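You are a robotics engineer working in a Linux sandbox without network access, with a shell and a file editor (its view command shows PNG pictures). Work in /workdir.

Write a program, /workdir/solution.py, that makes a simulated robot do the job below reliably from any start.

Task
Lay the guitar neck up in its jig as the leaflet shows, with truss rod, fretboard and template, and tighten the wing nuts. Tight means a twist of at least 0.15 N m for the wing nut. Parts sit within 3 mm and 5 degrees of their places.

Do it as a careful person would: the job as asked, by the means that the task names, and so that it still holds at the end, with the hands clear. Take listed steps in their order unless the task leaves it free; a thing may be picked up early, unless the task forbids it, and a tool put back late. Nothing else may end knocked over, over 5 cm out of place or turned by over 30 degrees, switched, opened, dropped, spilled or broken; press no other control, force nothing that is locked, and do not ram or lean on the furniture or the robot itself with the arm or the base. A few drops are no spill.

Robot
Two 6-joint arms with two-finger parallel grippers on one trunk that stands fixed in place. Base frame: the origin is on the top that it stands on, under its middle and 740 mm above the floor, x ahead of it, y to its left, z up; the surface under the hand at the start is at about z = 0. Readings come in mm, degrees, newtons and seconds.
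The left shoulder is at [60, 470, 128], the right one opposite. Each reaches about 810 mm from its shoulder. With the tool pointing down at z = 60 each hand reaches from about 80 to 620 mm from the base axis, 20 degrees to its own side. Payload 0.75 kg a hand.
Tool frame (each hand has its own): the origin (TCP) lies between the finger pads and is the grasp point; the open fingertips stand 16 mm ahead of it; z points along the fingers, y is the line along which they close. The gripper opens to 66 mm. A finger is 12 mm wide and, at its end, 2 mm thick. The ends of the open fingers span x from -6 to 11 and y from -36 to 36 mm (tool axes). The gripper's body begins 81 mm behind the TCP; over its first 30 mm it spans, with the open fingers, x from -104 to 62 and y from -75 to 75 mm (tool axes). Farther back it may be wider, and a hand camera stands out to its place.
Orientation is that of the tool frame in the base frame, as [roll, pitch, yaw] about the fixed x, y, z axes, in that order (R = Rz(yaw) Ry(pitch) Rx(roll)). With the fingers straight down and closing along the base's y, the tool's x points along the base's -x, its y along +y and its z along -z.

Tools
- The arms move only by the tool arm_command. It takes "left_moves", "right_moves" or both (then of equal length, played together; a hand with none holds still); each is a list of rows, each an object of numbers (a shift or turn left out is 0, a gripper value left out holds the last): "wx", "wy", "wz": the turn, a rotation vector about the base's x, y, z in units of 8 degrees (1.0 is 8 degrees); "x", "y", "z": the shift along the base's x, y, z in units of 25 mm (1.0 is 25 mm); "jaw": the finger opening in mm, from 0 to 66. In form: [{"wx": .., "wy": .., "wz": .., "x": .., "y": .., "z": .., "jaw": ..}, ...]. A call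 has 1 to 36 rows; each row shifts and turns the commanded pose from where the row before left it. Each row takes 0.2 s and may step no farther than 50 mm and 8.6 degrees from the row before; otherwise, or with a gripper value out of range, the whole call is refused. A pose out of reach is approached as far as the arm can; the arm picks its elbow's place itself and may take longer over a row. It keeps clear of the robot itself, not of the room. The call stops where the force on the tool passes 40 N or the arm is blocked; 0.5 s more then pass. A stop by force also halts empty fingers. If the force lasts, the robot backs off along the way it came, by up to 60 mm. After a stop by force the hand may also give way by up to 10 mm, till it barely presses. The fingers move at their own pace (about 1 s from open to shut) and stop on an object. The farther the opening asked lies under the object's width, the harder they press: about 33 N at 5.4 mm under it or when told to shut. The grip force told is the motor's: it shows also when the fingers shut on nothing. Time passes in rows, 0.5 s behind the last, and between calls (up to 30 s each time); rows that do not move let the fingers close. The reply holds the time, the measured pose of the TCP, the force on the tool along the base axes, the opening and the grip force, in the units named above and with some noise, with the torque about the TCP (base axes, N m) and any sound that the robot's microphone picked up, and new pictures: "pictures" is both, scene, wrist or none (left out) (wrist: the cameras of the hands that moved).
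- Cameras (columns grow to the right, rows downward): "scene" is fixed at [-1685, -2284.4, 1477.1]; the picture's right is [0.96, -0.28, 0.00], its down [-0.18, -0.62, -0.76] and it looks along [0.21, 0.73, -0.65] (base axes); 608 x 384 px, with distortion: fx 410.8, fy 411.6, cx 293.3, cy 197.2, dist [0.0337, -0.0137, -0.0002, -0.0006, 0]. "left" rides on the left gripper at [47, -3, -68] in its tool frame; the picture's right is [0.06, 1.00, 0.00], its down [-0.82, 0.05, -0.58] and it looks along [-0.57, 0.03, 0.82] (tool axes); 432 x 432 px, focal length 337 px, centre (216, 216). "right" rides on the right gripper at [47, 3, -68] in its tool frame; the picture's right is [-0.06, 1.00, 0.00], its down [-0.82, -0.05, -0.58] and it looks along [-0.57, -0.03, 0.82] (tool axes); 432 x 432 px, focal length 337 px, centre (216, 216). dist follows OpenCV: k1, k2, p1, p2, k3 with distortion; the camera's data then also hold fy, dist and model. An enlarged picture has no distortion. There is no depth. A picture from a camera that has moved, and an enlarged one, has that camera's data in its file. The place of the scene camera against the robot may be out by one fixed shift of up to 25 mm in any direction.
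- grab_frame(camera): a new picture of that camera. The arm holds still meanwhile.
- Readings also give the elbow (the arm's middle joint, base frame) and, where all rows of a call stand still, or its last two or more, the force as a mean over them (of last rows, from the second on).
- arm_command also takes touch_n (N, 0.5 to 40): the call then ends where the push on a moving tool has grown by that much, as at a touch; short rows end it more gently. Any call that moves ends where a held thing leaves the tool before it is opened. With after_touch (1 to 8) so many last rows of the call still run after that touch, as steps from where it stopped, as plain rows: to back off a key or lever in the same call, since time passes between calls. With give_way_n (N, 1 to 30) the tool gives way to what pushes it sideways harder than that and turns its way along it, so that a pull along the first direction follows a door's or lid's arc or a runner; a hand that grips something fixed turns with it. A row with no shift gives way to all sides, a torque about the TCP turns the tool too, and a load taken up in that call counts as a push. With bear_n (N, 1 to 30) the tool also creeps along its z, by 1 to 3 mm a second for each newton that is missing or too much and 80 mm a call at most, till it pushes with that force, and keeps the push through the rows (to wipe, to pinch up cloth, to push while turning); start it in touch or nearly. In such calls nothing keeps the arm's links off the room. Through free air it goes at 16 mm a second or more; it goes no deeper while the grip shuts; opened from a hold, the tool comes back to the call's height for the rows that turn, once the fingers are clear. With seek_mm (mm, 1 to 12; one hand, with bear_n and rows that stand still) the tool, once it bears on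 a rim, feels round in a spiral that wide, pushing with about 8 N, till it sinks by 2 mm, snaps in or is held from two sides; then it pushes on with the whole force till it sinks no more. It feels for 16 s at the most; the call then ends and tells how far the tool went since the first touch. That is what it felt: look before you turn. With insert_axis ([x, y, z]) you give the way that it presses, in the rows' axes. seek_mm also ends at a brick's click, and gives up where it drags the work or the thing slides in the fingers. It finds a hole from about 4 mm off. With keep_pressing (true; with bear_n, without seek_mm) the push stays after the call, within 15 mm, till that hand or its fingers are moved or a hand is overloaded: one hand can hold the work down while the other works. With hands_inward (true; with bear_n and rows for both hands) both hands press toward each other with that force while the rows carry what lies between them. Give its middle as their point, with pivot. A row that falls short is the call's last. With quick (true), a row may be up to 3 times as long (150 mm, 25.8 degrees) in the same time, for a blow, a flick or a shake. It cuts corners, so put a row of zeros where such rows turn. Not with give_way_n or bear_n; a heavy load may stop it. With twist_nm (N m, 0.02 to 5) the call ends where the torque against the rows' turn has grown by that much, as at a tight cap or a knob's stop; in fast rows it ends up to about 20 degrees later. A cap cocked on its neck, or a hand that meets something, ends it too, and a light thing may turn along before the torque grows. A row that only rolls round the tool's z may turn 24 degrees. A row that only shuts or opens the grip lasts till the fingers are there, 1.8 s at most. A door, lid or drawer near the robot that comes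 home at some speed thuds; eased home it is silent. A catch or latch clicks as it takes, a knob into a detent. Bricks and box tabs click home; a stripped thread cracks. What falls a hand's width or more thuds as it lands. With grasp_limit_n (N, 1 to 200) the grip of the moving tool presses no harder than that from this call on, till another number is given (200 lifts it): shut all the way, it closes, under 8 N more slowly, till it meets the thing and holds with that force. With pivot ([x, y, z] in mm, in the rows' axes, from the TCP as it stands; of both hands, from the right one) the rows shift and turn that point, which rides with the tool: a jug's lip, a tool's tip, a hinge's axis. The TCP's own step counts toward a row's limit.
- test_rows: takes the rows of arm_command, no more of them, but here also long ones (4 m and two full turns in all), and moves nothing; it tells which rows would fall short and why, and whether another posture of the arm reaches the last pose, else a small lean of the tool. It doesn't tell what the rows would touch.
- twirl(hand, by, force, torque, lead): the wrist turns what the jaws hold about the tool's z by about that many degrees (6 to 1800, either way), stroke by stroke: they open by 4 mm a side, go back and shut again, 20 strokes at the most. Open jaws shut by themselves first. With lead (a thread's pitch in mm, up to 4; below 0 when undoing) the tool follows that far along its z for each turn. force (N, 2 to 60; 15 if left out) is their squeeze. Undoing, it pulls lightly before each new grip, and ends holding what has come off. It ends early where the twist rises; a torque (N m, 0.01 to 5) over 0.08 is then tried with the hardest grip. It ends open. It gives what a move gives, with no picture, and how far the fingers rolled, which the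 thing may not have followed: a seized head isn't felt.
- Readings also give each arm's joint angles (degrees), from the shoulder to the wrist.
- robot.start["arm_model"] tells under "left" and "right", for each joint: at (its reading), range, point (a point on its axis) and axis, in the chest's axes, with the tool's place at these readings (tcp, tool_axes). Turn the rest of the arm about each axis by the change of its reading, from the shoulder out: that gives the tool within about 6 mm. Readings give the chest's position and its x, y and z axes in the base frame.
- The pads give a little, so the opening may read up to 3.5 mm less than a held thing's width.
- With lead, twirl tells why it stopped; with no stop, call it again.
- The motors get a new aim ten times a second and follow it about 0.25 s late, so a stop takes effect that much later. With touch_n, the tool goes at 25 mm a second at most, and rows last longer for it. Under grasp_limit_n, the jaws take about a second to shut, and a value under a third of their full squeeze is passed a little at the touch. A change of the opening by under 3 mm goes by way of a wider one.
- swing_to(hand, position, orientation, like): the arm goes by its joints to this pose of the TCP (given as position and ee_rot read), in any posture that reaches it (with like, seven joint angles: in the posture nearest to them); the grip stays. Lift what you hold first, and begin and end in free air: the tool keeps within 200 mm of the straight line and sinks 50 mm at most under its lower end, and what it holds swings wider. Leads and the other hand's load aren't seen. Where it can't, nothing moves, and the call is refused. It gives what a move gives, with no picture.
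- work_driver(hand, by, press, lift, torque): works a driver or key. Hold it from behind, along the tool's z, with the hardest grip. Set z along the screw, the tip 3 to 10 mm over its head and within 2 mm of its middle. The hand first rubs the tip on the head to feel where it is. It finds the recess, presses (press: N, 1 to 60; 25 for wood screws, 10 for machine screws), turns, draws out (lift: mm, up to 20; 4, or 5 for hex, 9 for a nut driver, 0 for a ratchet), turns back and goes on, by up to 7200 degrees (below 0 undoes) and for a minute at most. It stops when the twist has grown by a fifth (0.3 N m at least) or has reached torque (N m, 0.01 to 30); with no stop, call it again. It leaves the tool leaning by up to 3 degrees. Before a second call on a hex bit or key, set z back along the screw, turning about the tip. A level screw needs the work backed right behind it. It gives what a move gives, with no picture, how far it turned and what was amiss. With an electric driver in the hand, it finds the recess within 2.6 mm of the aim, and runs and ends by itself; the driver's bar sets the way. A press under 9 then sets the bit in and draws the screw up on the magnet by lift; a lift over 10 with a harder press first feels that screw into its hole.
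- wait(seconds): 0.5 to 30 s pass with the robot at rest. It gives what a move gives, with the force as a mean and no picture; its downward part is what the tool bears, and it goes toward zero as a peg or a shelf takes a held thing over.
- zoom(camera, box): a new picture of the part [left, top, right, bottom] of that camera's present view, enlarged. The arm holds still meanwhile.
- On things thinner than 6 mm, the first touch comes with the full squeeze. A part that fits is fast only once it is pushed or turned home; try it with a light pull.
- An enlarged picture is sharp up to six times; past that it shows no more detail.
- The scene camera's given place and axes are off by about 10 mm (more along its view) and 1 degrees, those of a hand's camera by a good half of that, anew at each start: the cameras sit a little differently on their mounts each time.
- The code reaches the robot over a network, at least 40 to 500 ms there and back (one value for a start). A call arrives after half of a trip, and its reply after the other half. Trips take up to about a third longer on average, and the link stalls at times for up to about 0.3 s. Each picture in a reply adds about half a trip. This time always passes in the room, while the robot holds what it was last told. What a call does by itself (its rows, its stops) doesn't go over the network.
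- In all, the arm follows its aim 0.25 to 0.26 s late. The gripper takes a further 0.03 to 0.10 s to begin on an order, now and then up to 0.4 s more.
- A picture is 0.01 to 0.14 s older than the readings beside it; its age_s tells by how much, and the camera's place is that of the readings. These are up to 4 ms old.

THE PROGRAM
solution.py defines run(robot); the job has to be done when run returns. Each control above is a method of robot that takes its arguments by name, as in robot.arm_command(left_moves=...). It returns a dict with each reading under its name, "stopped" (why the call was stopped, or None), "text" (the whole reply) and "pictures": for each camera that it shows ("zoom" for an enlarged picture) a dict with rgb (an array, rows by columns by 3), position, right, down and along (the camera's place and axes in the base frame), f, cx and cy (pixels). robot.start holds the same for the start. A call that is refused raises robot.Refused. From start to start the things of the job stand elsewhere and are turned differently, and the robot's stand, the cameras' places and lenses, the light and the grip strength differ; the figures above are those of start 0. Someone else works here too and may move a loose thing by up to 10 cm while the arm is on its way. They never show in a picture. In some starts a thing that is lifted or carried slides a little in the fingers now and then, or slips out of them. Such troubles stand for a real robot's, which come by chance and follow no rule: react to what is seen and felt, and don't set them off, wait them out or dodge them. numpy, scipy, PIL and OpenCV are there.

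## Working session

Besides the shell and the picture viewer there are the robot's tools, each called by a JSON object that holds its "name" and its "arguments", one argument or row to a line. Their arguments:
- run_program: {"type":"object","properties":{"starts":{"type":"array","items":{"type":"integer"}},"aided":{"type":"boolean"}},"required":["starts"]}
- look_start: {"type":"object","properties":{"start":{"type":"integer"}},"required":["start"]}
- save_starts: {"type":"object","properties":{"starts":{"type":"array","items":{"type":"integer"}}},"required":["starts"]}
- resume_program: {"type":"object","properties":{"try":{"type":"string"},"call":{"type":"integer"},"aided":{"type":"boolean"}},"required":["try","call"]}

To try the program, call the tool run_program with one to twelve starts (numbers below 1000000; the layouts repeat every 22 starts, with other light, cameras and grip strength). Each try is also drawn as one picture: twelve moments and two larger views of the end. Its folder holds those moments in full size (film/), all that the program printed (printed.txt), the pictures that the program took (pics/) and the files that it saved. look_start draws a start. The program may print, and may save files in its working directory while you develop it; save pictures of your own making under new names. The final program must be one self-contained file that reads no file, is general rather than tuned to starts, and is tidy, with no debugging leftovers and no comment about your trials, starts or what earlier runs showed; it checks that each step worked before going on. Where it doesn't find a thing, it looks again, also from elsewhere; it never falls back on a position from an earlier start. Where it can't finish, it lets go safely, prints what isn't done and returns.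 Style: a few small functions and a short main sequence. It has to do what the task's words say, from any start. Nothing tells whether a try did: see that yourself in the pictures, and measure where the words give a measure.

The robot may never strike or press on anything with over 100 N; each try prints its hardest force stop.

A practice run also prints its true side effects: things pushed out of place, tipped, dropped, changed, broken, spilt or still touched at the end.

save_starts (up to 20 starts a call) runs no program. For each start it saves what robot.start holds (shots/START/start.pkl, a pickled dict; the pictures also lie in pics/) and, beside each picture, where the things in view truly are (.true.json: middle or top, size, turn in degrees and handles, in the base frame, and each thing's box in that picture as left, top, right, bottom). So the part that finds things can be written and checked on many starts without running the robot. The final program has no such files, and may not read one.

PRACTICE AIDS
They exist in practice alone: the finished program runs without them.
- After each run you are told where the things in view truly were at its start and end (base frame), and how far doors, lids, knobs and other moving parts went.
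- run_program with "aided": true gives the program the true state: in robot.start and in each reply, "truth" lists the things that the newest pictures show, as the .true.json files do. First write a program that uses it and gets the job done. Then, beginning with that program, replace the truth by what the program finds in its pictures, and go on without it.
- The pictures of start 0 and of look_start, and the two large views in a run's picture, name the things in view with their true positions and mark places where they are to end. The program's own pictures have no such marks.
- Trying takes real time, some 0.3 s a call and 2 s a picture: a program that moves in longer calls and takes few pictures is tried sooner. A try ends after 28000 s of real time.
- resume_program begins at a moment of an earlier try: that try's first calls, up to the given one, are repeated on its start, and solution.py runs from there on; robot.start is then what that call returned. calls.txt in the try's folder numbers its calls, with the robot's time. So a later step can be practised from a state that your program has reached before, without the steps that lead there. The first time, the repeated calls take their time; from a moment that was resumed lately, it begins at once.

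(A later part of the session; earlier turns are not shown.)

```bash
cd /workdir; ls runs/004_start0 runs/004_start0/*/; cat runs/004_start0/calls.txt | cut -c1-200; head -70 runs/004_start0/printed.txt
```

```text
runs/004_start0:
calls.txt
film
film.png
log.pkl
pics
printed.txt
solution.py

runs/004_start0/film/:
00_0s.png
01_0s.png
02_0s.png
03_5s.png
04_5s.png
05_5s.png
06_5s.png
07_5s.png
08_5s.png
09_10s.png
10_10s.png
11_10s.png

runs/004_start0/pics/:
000_left.json
000_left.png
000_right.json
000_right.png
000_scene.json
000_scene.png
001_left.json
001_left.png
002_zoom.json
002_zoom.png
003_zoom.json
003_zoom.png
004_zoom.json
004_zoom.png
005_zoom.json
005_zoom.png
006_zoom.json
006_zoom.png
007_left.json
007_left.png
009_right.json
009_right.png
010_left.json
010_left.png
011_right.json
011_right.png
012_zoom.json
012_zoom.png
1 1.6 s arm_command
2 1.8 s zoom
3 2.0 s zoom
4 2.2 s zoom
5 2.4 s zoom
6 2.5 s zoom
7 5.1 s arm_command
8 6.6 s arm_command
9 8.5 s arm_command
10 9.4 s arm_command
11 9.6 s zoom
left cmd [400, 136, 300] [180.  25. 180.]
time: 1.6
left_position: [397.9, 138.0, 298.1]
left_ee_rot: [179.8, 24.2, 179.8]
left_wrist_force: [-3.9, 6.0, -3.5]
left_moment: [-0.02, 0.11, 0.06]
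left_width: 65.9
left_finger_force: 0.1
left_joint angles: [52.4, 13.7, 0.0, 61.8, -19.0, 89.2, 49.8]
left_elbow: [137.3, 369.9, 404.9]
right_position: [327.4, -129.2, 239.2]
right_ee_rot: [-179.0, -0.9, -179.6]
right_wrist_force: [0.2, -0.7, 0.4]
right_moment: [-0.09, 0.03, -0.02]
right_width: 66.2
right_finger_force: 0.1
right_joint angles: [51.8, 16.1, 0.0, 66.4, 0.1, 98.8, 51.4]
right_elbow: [145.4, -360.3, 402.9]
left joints allow a turn about the tool's z of: [220.0, -120.0]
chest position: [-0.0, 0.0, 127.9]
chest axes: [[1.0, 0.0, 0.0], [0.0, 1.0, 0.0], [0.0, 0.0, 1.0]]
1.00 times; it has an f, cx and cy of its own {'position': array([327.7, 134.4, 341.1]), 'right': array([-0.0509,  0.9985, -0.0211]), 'down': array([0.507 , 0.0441, 0.8608]), 'along': array([ 0.8604,  0.033 , -0.5085]), 'f': 336.8, 'cx': 216.0, 'cy': 216.0, 'age_s': 0.029, 'rgb': (432, 432, 3)}
2.45 times; it has an f, cx and cy of its own {'position': array([327.8, 134.2, 341.1]), 'right': array([-0.0509,  0.9985, -0.0213]), 'down': array([0.5068, 0.0442, 0.8609]), 'along': array([ 0.8605,  0.033 , -0.5083]), 'f': 826.6, 'cx': 432.0, 'cy': 530.2, 'age_s': 0.019, 'rgb': (432, 432, 3)}
2.45 times; it has an f, cx and cy of its own {'position': array([327.9, 134.1, 340.8]), 'right': array([-0.0508,  0.9985, -0.0212]), 'down': array([0.5069, 0.044 , 0.8608]), 'along': array([ 0.8605,  0.033 , -0.5084]), 'f': 826.6, 'cx': 0.0, 'cy': 530.2, 'age_s': 0.041, 'rgb': (432, 432, 3)}
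2.45 times; it has an f, cx and cy of its own {'position': array([327.9, 134.1, 340.9]), 'right': array([-0.0508,  0.9985, -0.0212]), 'down': array([0.5069, 0.044 , 0.8609]), 'along': array([ 0.8605,  0.033 , -0.5083]), 'f': 826.6, 'cx': 432.0, 'cy': 162.0, 'age_s': 0.03, 'rgb': (432, 432, 3)}
2.45 times; it has an f, cx and cy of its own {'position': array([327.9, 134.1, 340.9]), 'right': array([-0.0507,  0.9985, -0.0213]), 'down': array([0.5068, 0.044 , 0.8609]), 'along': array([ 0.8606,  0.0329, -0.5083]), 'f': 826.6, 'cx': 0.0, 'cy': 162.0, 'age_s': 0.043, 'rgb': (432, 432, 3)}
left cmd [300, 300, 330] [180. -30. 180.]
time: 5.1
left_position: [317.8, 272.8, 322.7]
left_ee_rot: [-179.8, -21.7, -179.6]
left_wrist_force: [5.4, -4.7, 3.6]
left_moment: [0.04, -0.06, 0.08]
left_width: 65.9
left_finger_force: 0.0
left_joint angles: [30.6, 7.7, 0.0, 64.6, 13.7, 125.7, 37.3]
left_elbow: [145.2, 418.0, 417.1]
left hand out of reach, approached as far as the arm can: row 9 (row 9: joint 5 at its end (1 is at the shoulder); short by 10.0 mm and 3.0 degrees)
right_position: [327.5, -129.1, 239.2]
right_ee_rot: [-179.1, -0.9, -179.6]
right_wrist_force: [0.3, 1.0, -0.1]
right_moment: [-0.06, -0.02, -0.02]
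right_width: 66.2
right_finger_force: 0.1
right_joint angles: [51.8, 16.1, 0.0, 66.4, 0.1, 98.8, 51.4]
right_elbow: [145.4, -360.3, 402.9]
left joints allow a turn about the tool's z of: [210.0, -130.0]
chest position: [-0.0, 0.0, 127.9]
chest axes: [[1.0, 0.0, 0.0], [0.0, 1.0, 0.0], [0.0, 0.0, 1.0]]
right cmd [300, -150, 330] [180. -30. 180.]
time: 6.6
left_position: [317.8, 273.1, 322.4]
left_ee_rot: [-179.9, -21.8, -179.5]
left_wrist_force: [6.2, -4.1, 3.5]
left_moment: [0.11, -0.02, 0.06]
left_width: 65.9
left_finger_force: 0.1
left_joint angles: [30.6, 7.7, 0.0, 64.8, 13.7, 125.6, 37.3]
left_elbow: [146.5, 418.8, 417.3]
right_position: [306.4, -142.3, 303.4]
right_ee_rot: [179.8, -20.7, 180.0]
right_wrist_force: [-7.5, -8.0, -7.3]
right_moment: [0.19, -0.19, -0.01]
right_width: 66.2
right_finger_force: 0.0
right_joint angles: [45.9, 24.2, 0.0, 43.6, 18.3, 125.3, 54.8]
right_elbow: [182.4, -342.3, 374.0]
right hand out of reach, approached as far as the arm can: row 4 (row 4: joint 5 at its end (1 is at the shoulder); short by 11.0 mm and 3.0 degrees)
right joints allow a turn about the tool's z of: [120.0, -230.0]
chest position: [-0.0, 0.0, 127.9]
chest axes: [[1.0, 0.0, 0.0], [0.0, 1.0, 0.0], [0.0, 0.0, 1.0]]
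```

View /workdir/runs/004_start0/film.png

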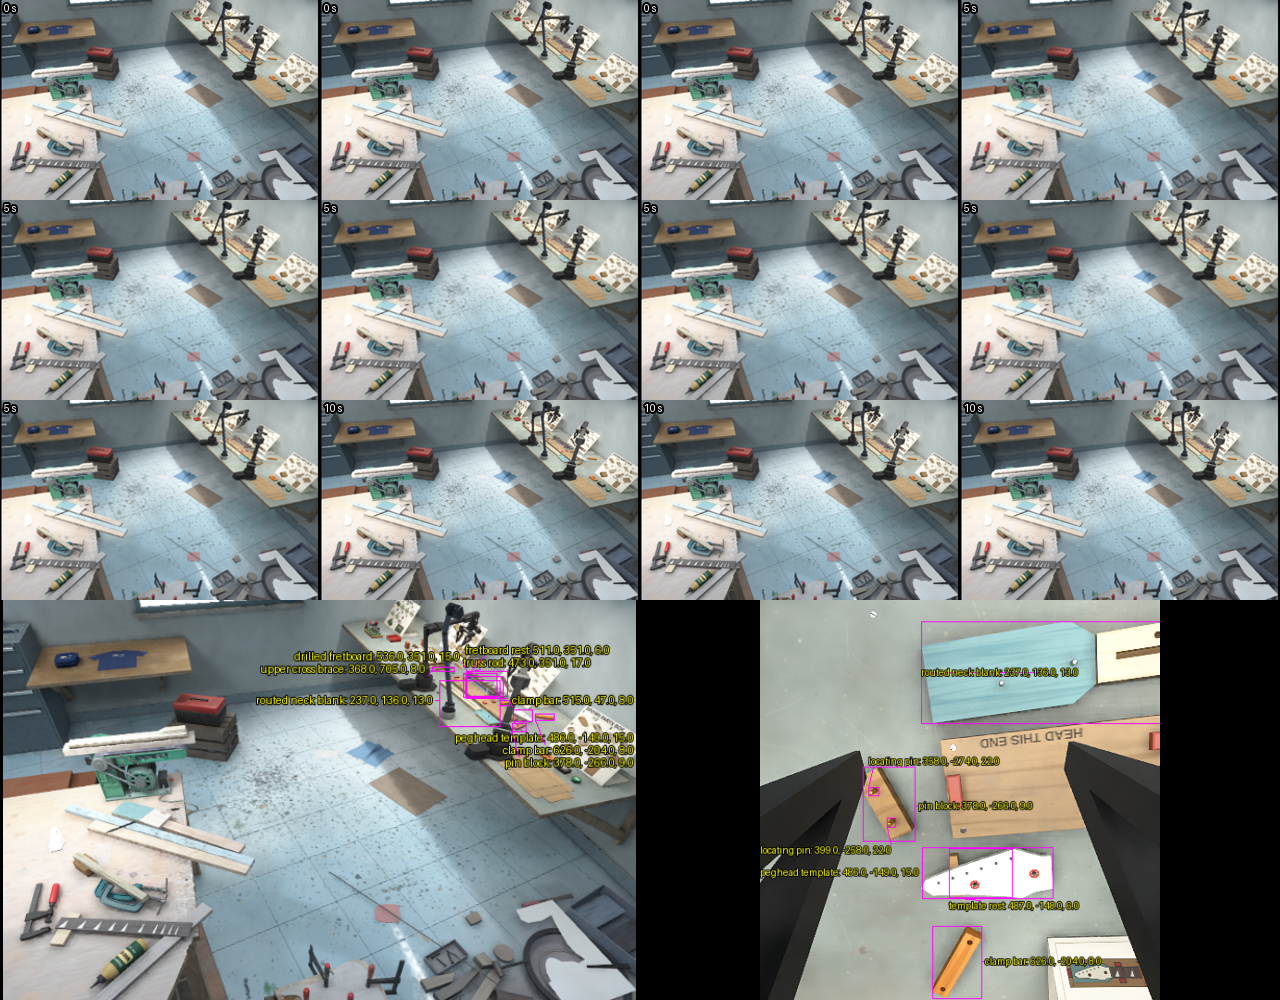

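```bash
cd /workdir; cat > mont.py <<'E'
import sys
from PIL import Image, ImageDraw
def mont(files,out,cols=3,rot=True,scale=1.0,label=True):
    ims=[Image.open(f).convert('RGB') for f in files]
    if rot: ims=[i.rotate(180) if i.size[0]==i.size[1] else i for i in ims]
    if scale!=1: ims=[i.resize((int(i.size[0]*scale),int(i.size[1]*scale)),Image.LANCZOS) for i in ims]
    w=max(i.size[0] for i in ims);h=max(i.size[1] for i in ims)
    rows=(len(ims)+cols-1)//cols
    W=Image.new('RGB',(w*cols,h*rows))
    for k,i in enumerate(ims):
        W.paste(i,((k%cols)*w,(k//cols)*h))
        if label: ImageDraw.Draw(W).text(((k%cols)*w+3,(k//cols)*h+3),files[k].split('/')[-1][:-4],fill=(255,0,255))
    W.save(out)
if __name__=='__main__':
    import argparse
    a=argparse.ArgumentParser();a.add_argument('out');a.add_argument('files',nargs='+');a.add_argument('-c',type=int,default=3);a.add_argument('-n',action='store_true');a.add_argument('-s',type=float,default=1)
    a=a.parse_args(); mont(a.files,a.out,a.c,not a.n,a.s)
E
P=runs/004_start0/pics; python3 mont.py pics/a.png $P/006_zoom.png $P/005_zoom.png $P/004_zoom.png $P/003_zoom.png -c 2 -s 1.6;  python3 mont.py pics/b.png $P/001_left.png $P/007_left.png $P/009_right.png $P/010_left.png $P/011_right.png $P/012_zoom.png -c 3
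```

```text
(no output)
```

View /workdir/pics/a.png

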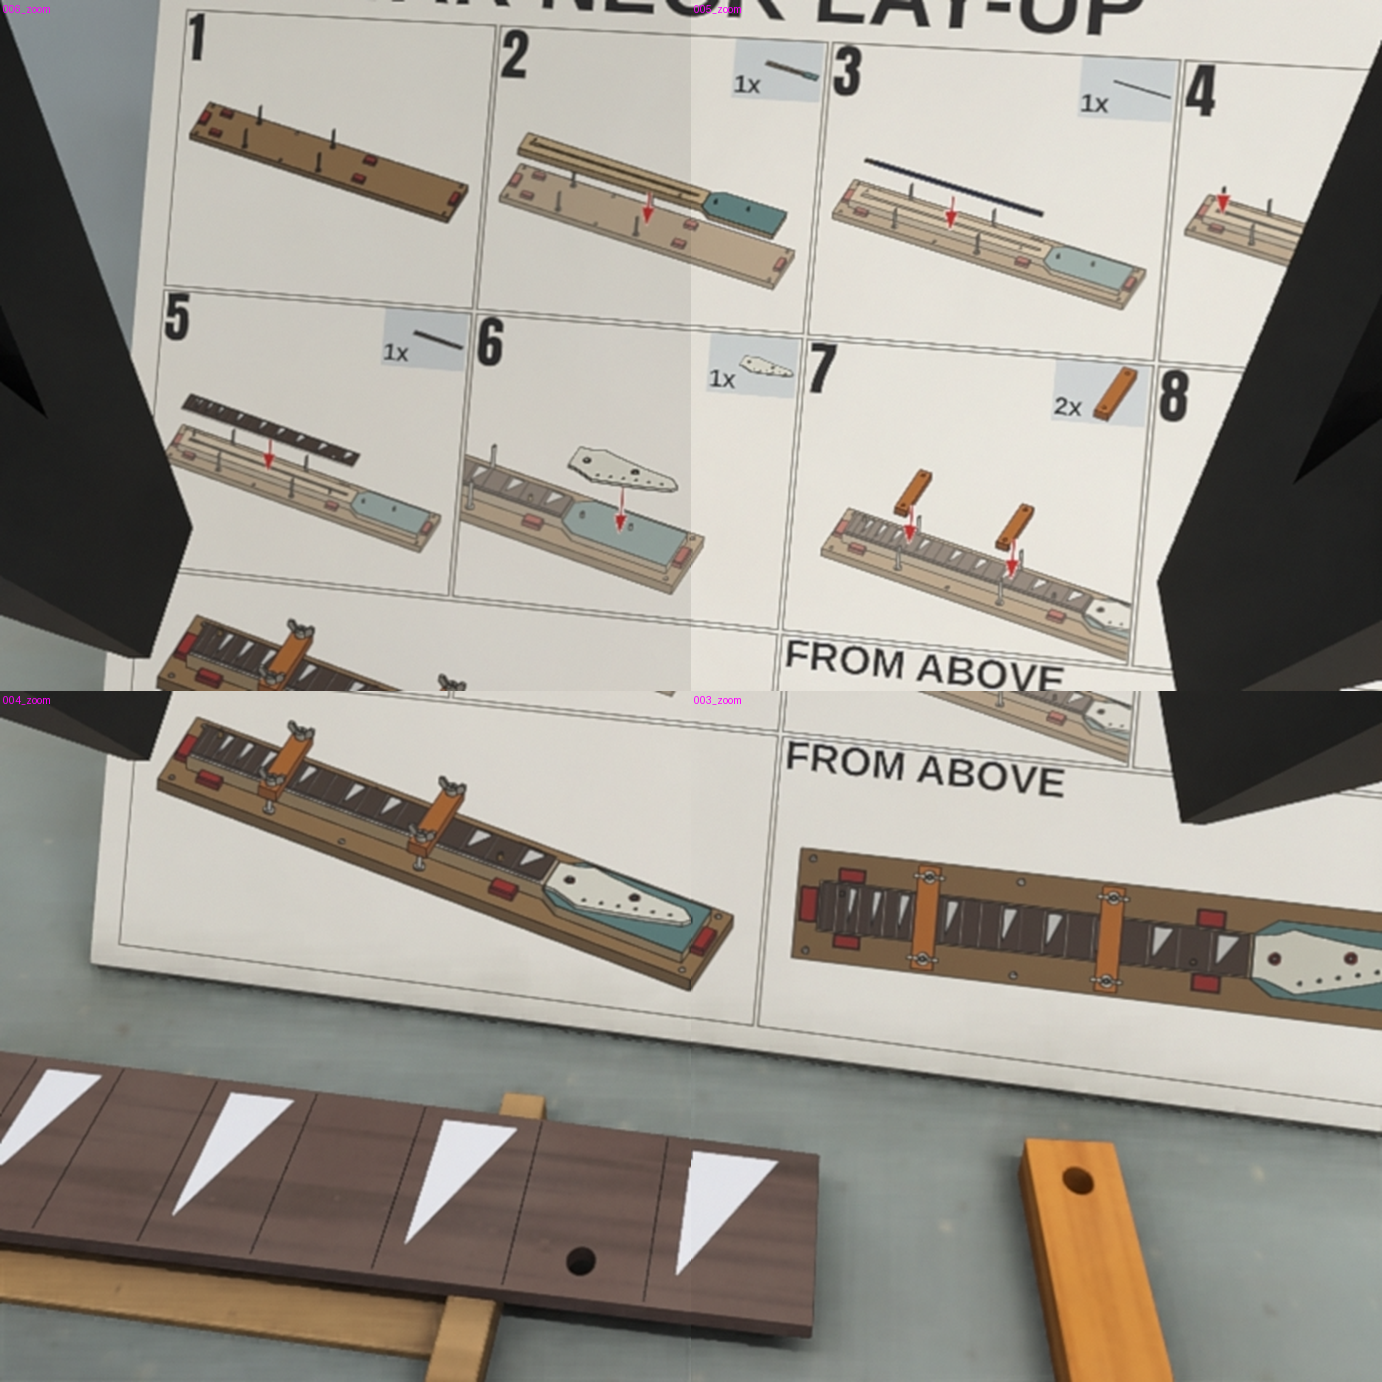

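View /workdir/pics/b.png

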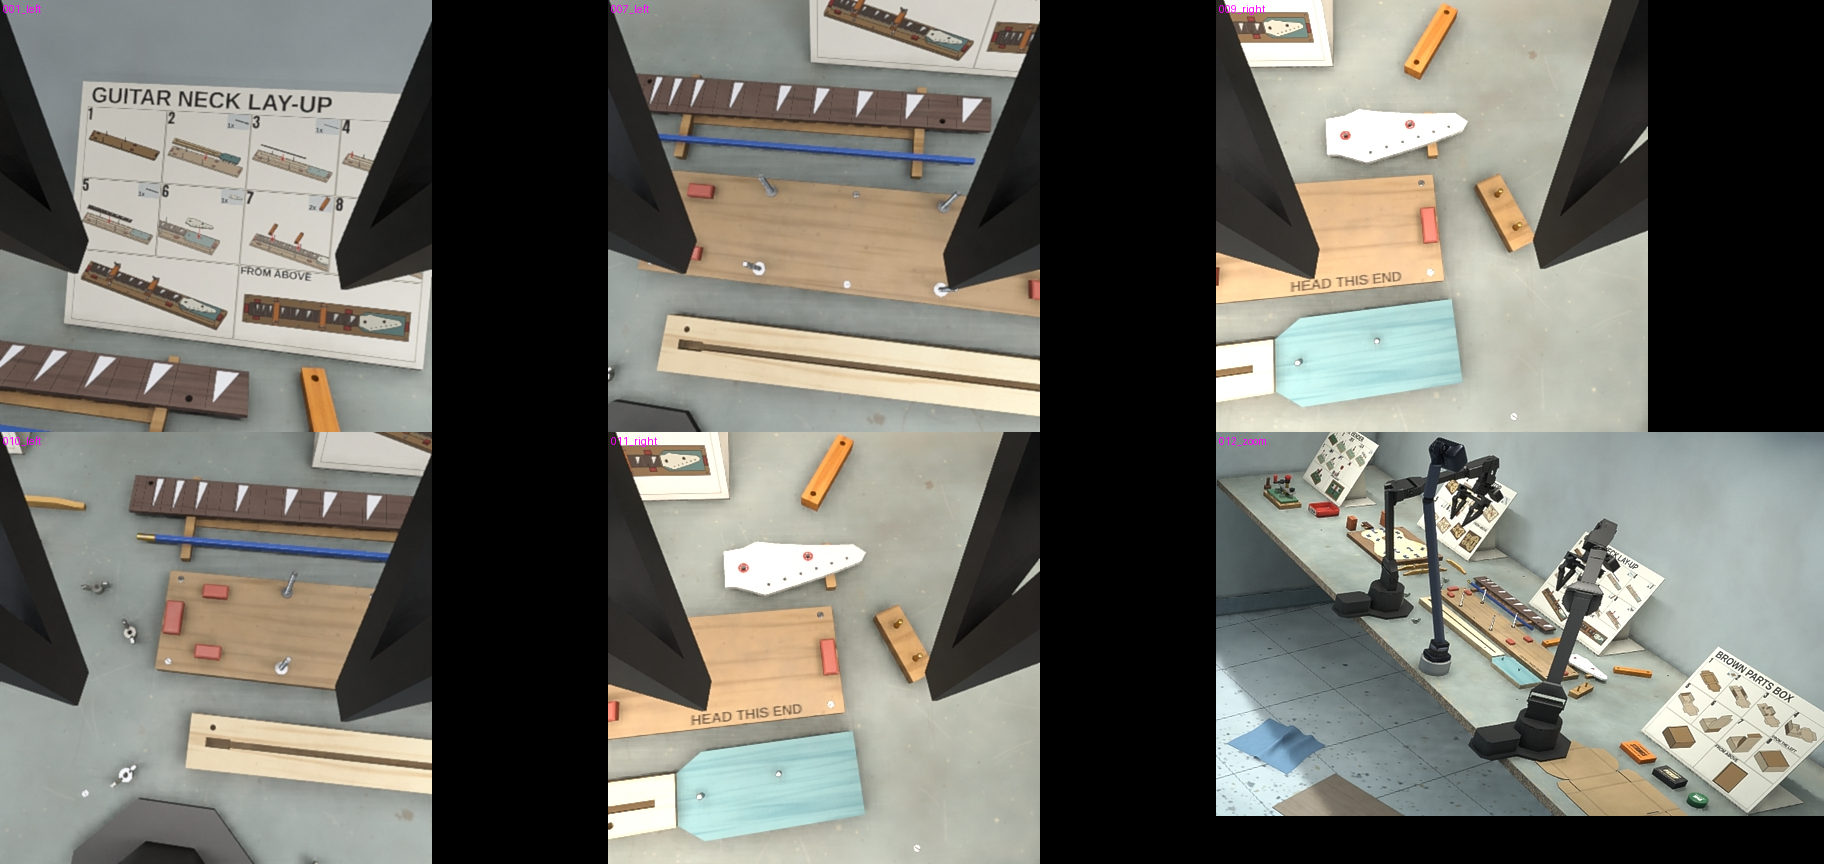

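```bash
mkdir -p /workdir/dev; cd /workdir; cat > dev/base.py <<'E'
import numpy as np, pickle, time, cv2
from scipy.spatial.transform import Rotation as Rot
np.set_printoptions(precision=2,suppress=True,linewidth=200)
DOWN=np.diag([-1.,1,-1])
def rot(ax,a): return Rot.from_euler(ax,a,degrees=True).as_matrix()
def pose(p,R=np.eye(3)):
    T=np.eye(4);T[:3,:3]=R;T[:3,3]=p;return T
inv=np.linalg.inv
J=[0,1,3,4,5,6]
class Kin:
    def __init__(s,start,h):
        m=start['arm_model'][h]; c=np.array(start['chest position'])
        s.q0=np.array(m['at'])[J]; s.rng=np.array(m['range'])[J]; s.pt=np.array(m['point'])[J]+c
        s.ax=np.array(m['axis'])[J]; s.ax/=np.linalg.norm(s.ax,axis=1)[:,None]
        s.T0=pose(np.array(m['tcp'])+c,Rot.from_matrix(np.array(m['tool_axes']).T).as_matrix())
    def fk(s,q,jac=False):
        T=np.eye(4);A=[];P=[]
        for a,p,d in zip(s.ax,s.pt,np.radians(q-s.q0)):
            A.append(T[:3,:3]@a);P.append(T[:3,:3]@p+T[:3,3])
            R=cv2.Rodrigues(a*d)[0];T=T@pose(p-R@p,R)
        T=T@s.T0
        if not jac: return T
        A=np.array(A);P=np.array(P)
        return T,np.vstack([np.cross(A,T[:3,3]-P).T,A.T]),P
    def ik(s,T,q):
        q=np.array(q,float)
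        for i in range(40):
            F,Jc,_=s.fk(q,True)
            e=np.r_[T[:3,3]-F[:3,3],200*cv2.Rodrigues(T[:3,:3]@F[:3,:3].T)[0].ravel()]
            if np.linalg.norm(e)<.05: break
            Jc[3:]*=200
            d=np.degrees(np.linalg.solve(Jc.T@Jc+100*np.eye(6),Jc.T@e)); d*=min(1,25/abs(d).max())
            q=np.clip(q+d,s.rng[:,0],s.rng[:,1])
        return q,np.linalg.norm(e)
def reading(r,h): return pose(r[h+'_position'],rot('xyz',r[h+'_ee_rot']))
def rows(T0,T1,step=30,turn=6,n=None):
    d=T1[:3,3]-T0[:3,3]; w=Rot.from_matrix(T1[:3,:3]@T0[:3,:3].T).as_rotvec(degrees=True)
    n=n or int(max(1,np.ceil(np.linalg.norm(d)/step),np.ceil(np.linalg.norm(w)/turn)))
    return [dict(zip(('x','y','z','wx','wy','wz'),map(float,[*(d/n/25),*(w/n/8)]))) for _ in range(n)]
class Bot:
    def __init__(s,robot):
        s.r=robot; s.last=robot.start; s.log=[('start',{},robot.start)]
        s.cmd={h:reading(robot.start,h) for h in('left','right')}
        s.kin={h:Kin(robot.start,h) for h in s.cmd}
    def call(s,name,**k):
        r=getattr(s.r,name)(**k)
        if 'left_position' in r: s.last=r
        s.log.append((name,k,r)); return r
    def move(s,tg,jaw=None,step=30,turn=6,**k):
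        n=max(len(rows(s.cmd[h],T,step,turn)) for h,T in tg.items())
        mv={h+'_moves':rows(s.cmd[h],T,n=n) for h,T in tg.items()}
        if jaw is not None:
            for m in mv.values(): m[0]['jaw']=jaw
        r=s.call('arm_command',**mv,**k)
        s.cmd.update(tg)
        if r['stopped'] or 'out of reach' in r['text']: print('!!',r['stopped'],[l for l in r['text'].split('\n') if 'reach' in l])
        return r
    def save(s): pickle.dump(s.log,open('log.pkl','wb'))
E
cat > dev/t1.py <<'E'
from base import *
st=pickle.load(open('/workdir/shots/0/start.pkl','rb'))
for h,sg in(('left',1),('right',-1)):
    k=Kin(st,h)
    for p,R in [([250,200,330],rot('y',10)@DOWN),([150,150,300],rot('z',-45)@rot('y',10)@DOWN),([100,130,280],DOWN),([120,150,300],rot('y',10)@DOWN),([120,200,330],rot('y',15)@DOWN),([250,500,300],rot('y',20)@DOWN),([250,350,300],rot('z',90)@rot('y',20)@DOWN),([300,250,330],rot('z',100)@rot('y',30)@DOWN),([300,250,330],rot('z',-100)@rot('y',30)@DOWN),([380,250,380],rot('z',-170)@rot('y',30)@DOWN),([380,450,380],rot('z',-150)@rot('y',30)@DOWN)]:
        M=np.diag([1,sg,1.]); T=pose(M@p,M@R@M)
        print(h,p,*k.ik(T,k.q0))
E
cd dev; python3 t1.py; python3 -c "
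import pickle
l=pickle.load(open('/workdir/runs/004_start0/log.pkl','rb'))
print(l[-2].keys()); 
for t in l[-2]['truth']: print(t)
"
```

```text
left [250, 200, 330] [ 50.22   1.75  68.62   8.57 115.83  53.49] 0.0009449099402600015
left [150, 150, 300] [ 71.6    2.33  73.89   4.86 112.7   28.08] 0.03881555016808823
left [100, 130, 280] [83.27 -2.49 82.98  0.05 99.51 83.23] 0.0016105204869056404
left [120, 150, 300] [ 73.5   -3.53  80.88   9.99 105.3   75.87] 0.04612349539290027
left [120, 200, 330] [ 67.5  -10.14  82.84  15.04 112.46  72.6 ] 0.019062619808555812
left [250, 500, 300] [ -6.63 -17.73  96.99  -2.63 120.64  -7.62] 0.0029477936355889476
left [250, 350, 300] [ 15.18 -29.33 106.01  19.49  97.41 108.68] 0.001041318555748195
left [300, 250, 330] [ 28.62 -18.29  94.5   23.14  84.42 130.28] 0.0040835929799931045
left [300, 250, 330] [ 55.03   8.1   65.16 -25.95 126.   -56.88] 0.28154846135602324
left [380, 250, 380] [  46.96   -1.57   67.26  -24.97   96.18 -129.84] 0.006818413442909146
left [380, 450, 380] [  16.67  -17.03   83.29  -21.37   91.94 -138.27] 0.02872550155983782
right [250, 200, 330] [ 50.24   1.76  68.62   8.57 115.83  53.51] 0.006344125742193843
right [150, 150, 300] [ 71.63   2.34  73.89   4.86 112.7   28.11] 0.00038330096497942356
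right [100, 130, 280] [83.28 -2.48 82.99  0.05 99.5  83.24] 0.0030942346416258084
right [120, 150, 300] [ 73.52  -3.52  80.87   9.99 105.3   75.89] 0.0002971759151864173
right [120, 200, 330] [ 67.53 -10.14  82.84  15.04 112.45  72.62] 0.0002528586238887547
right [250, 500, 300] [ -6.6  -17.74  97.01  -2.62 120.63  -7.59] 0.002915870413132055
right [250, 350, 300] [ 15.2  -29.33 106.03  19.49  97.4  108.69] 0.0026901457797271736
right [300, 250, 330] [ 28.63 -18.3   94.52  23.14  84.42 130.29] 0.002675066362461796
right [300, 250, 330] [ 55.05   8.08  65.2  -25.94 126.   -56.86] 0.24384386819985426
right [380, 250, 380] [  46.96   -1.61   67.31  -24.97   96.15 -129.83] 0.00866361691287407
right [380, 450, 380] [  16.66  -17.06   83.34  -21.37   91.92 -138.27] 0.03453456130557642
dict_keys(['stopped', 'text', 'time', 'left_position', 'left_ee_rot', 'left_wrist_force', 'left_moment', 'left_width', 'left_finger_force', 'left_joint angles', 'left_elbow', 'right_position', 'right_ee_rot', 'right_wrist_force', 'right_moment', 'right_width', 'right_finger_force', 'right_joint angles', 'right_elbow', "left joints allow a turn about the tool's z of", 'chest position', 'chest axes', 'truth', 'pictures'])
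{'name': 'routed neck blank', 'centre': [237.0, 136.0, 13.0], 'size': [655.0, 84.0, 26.0], 'yaw': -89.0, 'tilt': 0, 'foot_top_z': [0.0, 26.0]}
{'name': 'truss rod', 'centre': [473.0, 351.0, 17.0], 'size': [428.0, 9.0, 9.0], 'yaw': -90.0, 'tilt': 0, 'foot_top_z': [12.0, 21.0]}
{'name': 'locating pin', 'centre': [358.0, -274.0, 22.0], 'size': [6.0, 6.0, 26.0], 'yaw': 111.0, 'tilt': 0, 'foot_top_z': [9.0, 35.0]}
{'name': 'locating pin', 'centre': [399.0, -258.0, 22.0], 'size': [6.0, 6.0, 26.0], 'yaw': 111.0, 'tilt': 0, 'foot_top_z': [9.0, 35.0]}
{'name': 'drilled fretboard', 'centre': [536.0, 351.0, 15.0], 'size': [465.0, 54.0, 6.0], 'yaw': -90.0, 'tilt': 0, 'foot_top_z': [12.0, 18.0]}
{'name': 'peghead template', 'centre': [486.0, -149.0, 15.0], 'size': [172.0, 70.0, 6.0], 'yaw': -90.0, 'tilt': 0, 'foot_top_z': [12.0, 18.0]}
{'name': 'clamp bar', 'centre': [626.0, -204.0, 8.0], 'size': [24.0, 116.0, 16.0], 'yaw': 58.0, 'tilt': 0, 'foot_top_z': [0.0, 16.0]}
{'name': 'clamp bar', 'centre': [515.0, 47.0, 8.0], 'size': [24.0, 116.0, 16.0], 'yaw': -86.0, 'tilt': 0, 'foot_top_z': [0.0, 16.0]}
{'name': 'wing nut', 'centre': [348.0, 555.0, 9.0], 'size': [34.0, 14.0, 18.0], 'yaw': 33.0, 'tilt': 0, 'foot_top_z': [0.0, 18.0]}
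{'name': 'wing nut', 'centre': [402.0, 608.0, 9.0], 'size': [34.0, 14.0, 18.0], 'yaw': 106.0, 'tilt': 0, 'foot_top_z': [0.0, 18.0]}
{'name': 'wing nut', 'centre': [184.0, 530.0, 9.0], 'size': [34.0, 14.0, 18.0], 'yaw': -43.0, 'tilt': 0, 'foot_top_z': [0.0, 18.0]}
{'name': 'pin block', 'centre': [378.0, -266.0, 9.0], 'size': [32.0, 90.0, 18.0], 'yaw': -69.0, 'tilt': 0, 'foot_top_z': [0.0, 18.0]}
{'name': 'template rest', 'centre': [487.0, -148.0, 6.0], 'size': [92.0, 60.0, 12.0], 'yaw': -90.0, 'tilt': 0, 'foot_top_z': [0.0, 12.0]}
{'name': 'fretboard rest', 'centre': [511.0, 351.0, 6.0], 'size': [312.0, 120.0, 12.0], 'yaw': -90.0, 'tilt': 0, 'foot_top_z': [0.0, 12.0]}
{'name': 'upper cross brace', 'centre': [368.0, 705.0, 8.0], 'size': [194.0, 8.0, 16.0], 'yaw': 0.0, 'tilt': 0, 'foot_top_z': [0.0, 16.0]}
```

```bash
cd /workdir; cat > dev/e1.py <<'E'
def run(robot):
    b=Bot(robot); t0=time.time()
    def both(p,R,**k):
        M=np.diag([1,-1,1.]); return b.move({'left':pose(p,R),'right':pose(M@p,M@R@M)},**k)
    both([250,200,320],rot('y',12)@DOWN,pictures='wrist')
    both([130,170,290],rot('z',-50)@rot('y',15)@DOWN,pictures='wrist')
    both([170,260,290],rot('z',30)@rot('y',15)@DOWN)
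    both([230,330,320],rot('z',90)@rot('y',25)@DOWN,pictures='wrist')
    both([300,450,330],rot('z',20)@rot('y',15)@DOWN,pictures='wrist')
    print('wall',time.time()-t0)
    b.save()
E
cat dev/base.py dev/e1.py > solution.py
```

```text
(no output)
```

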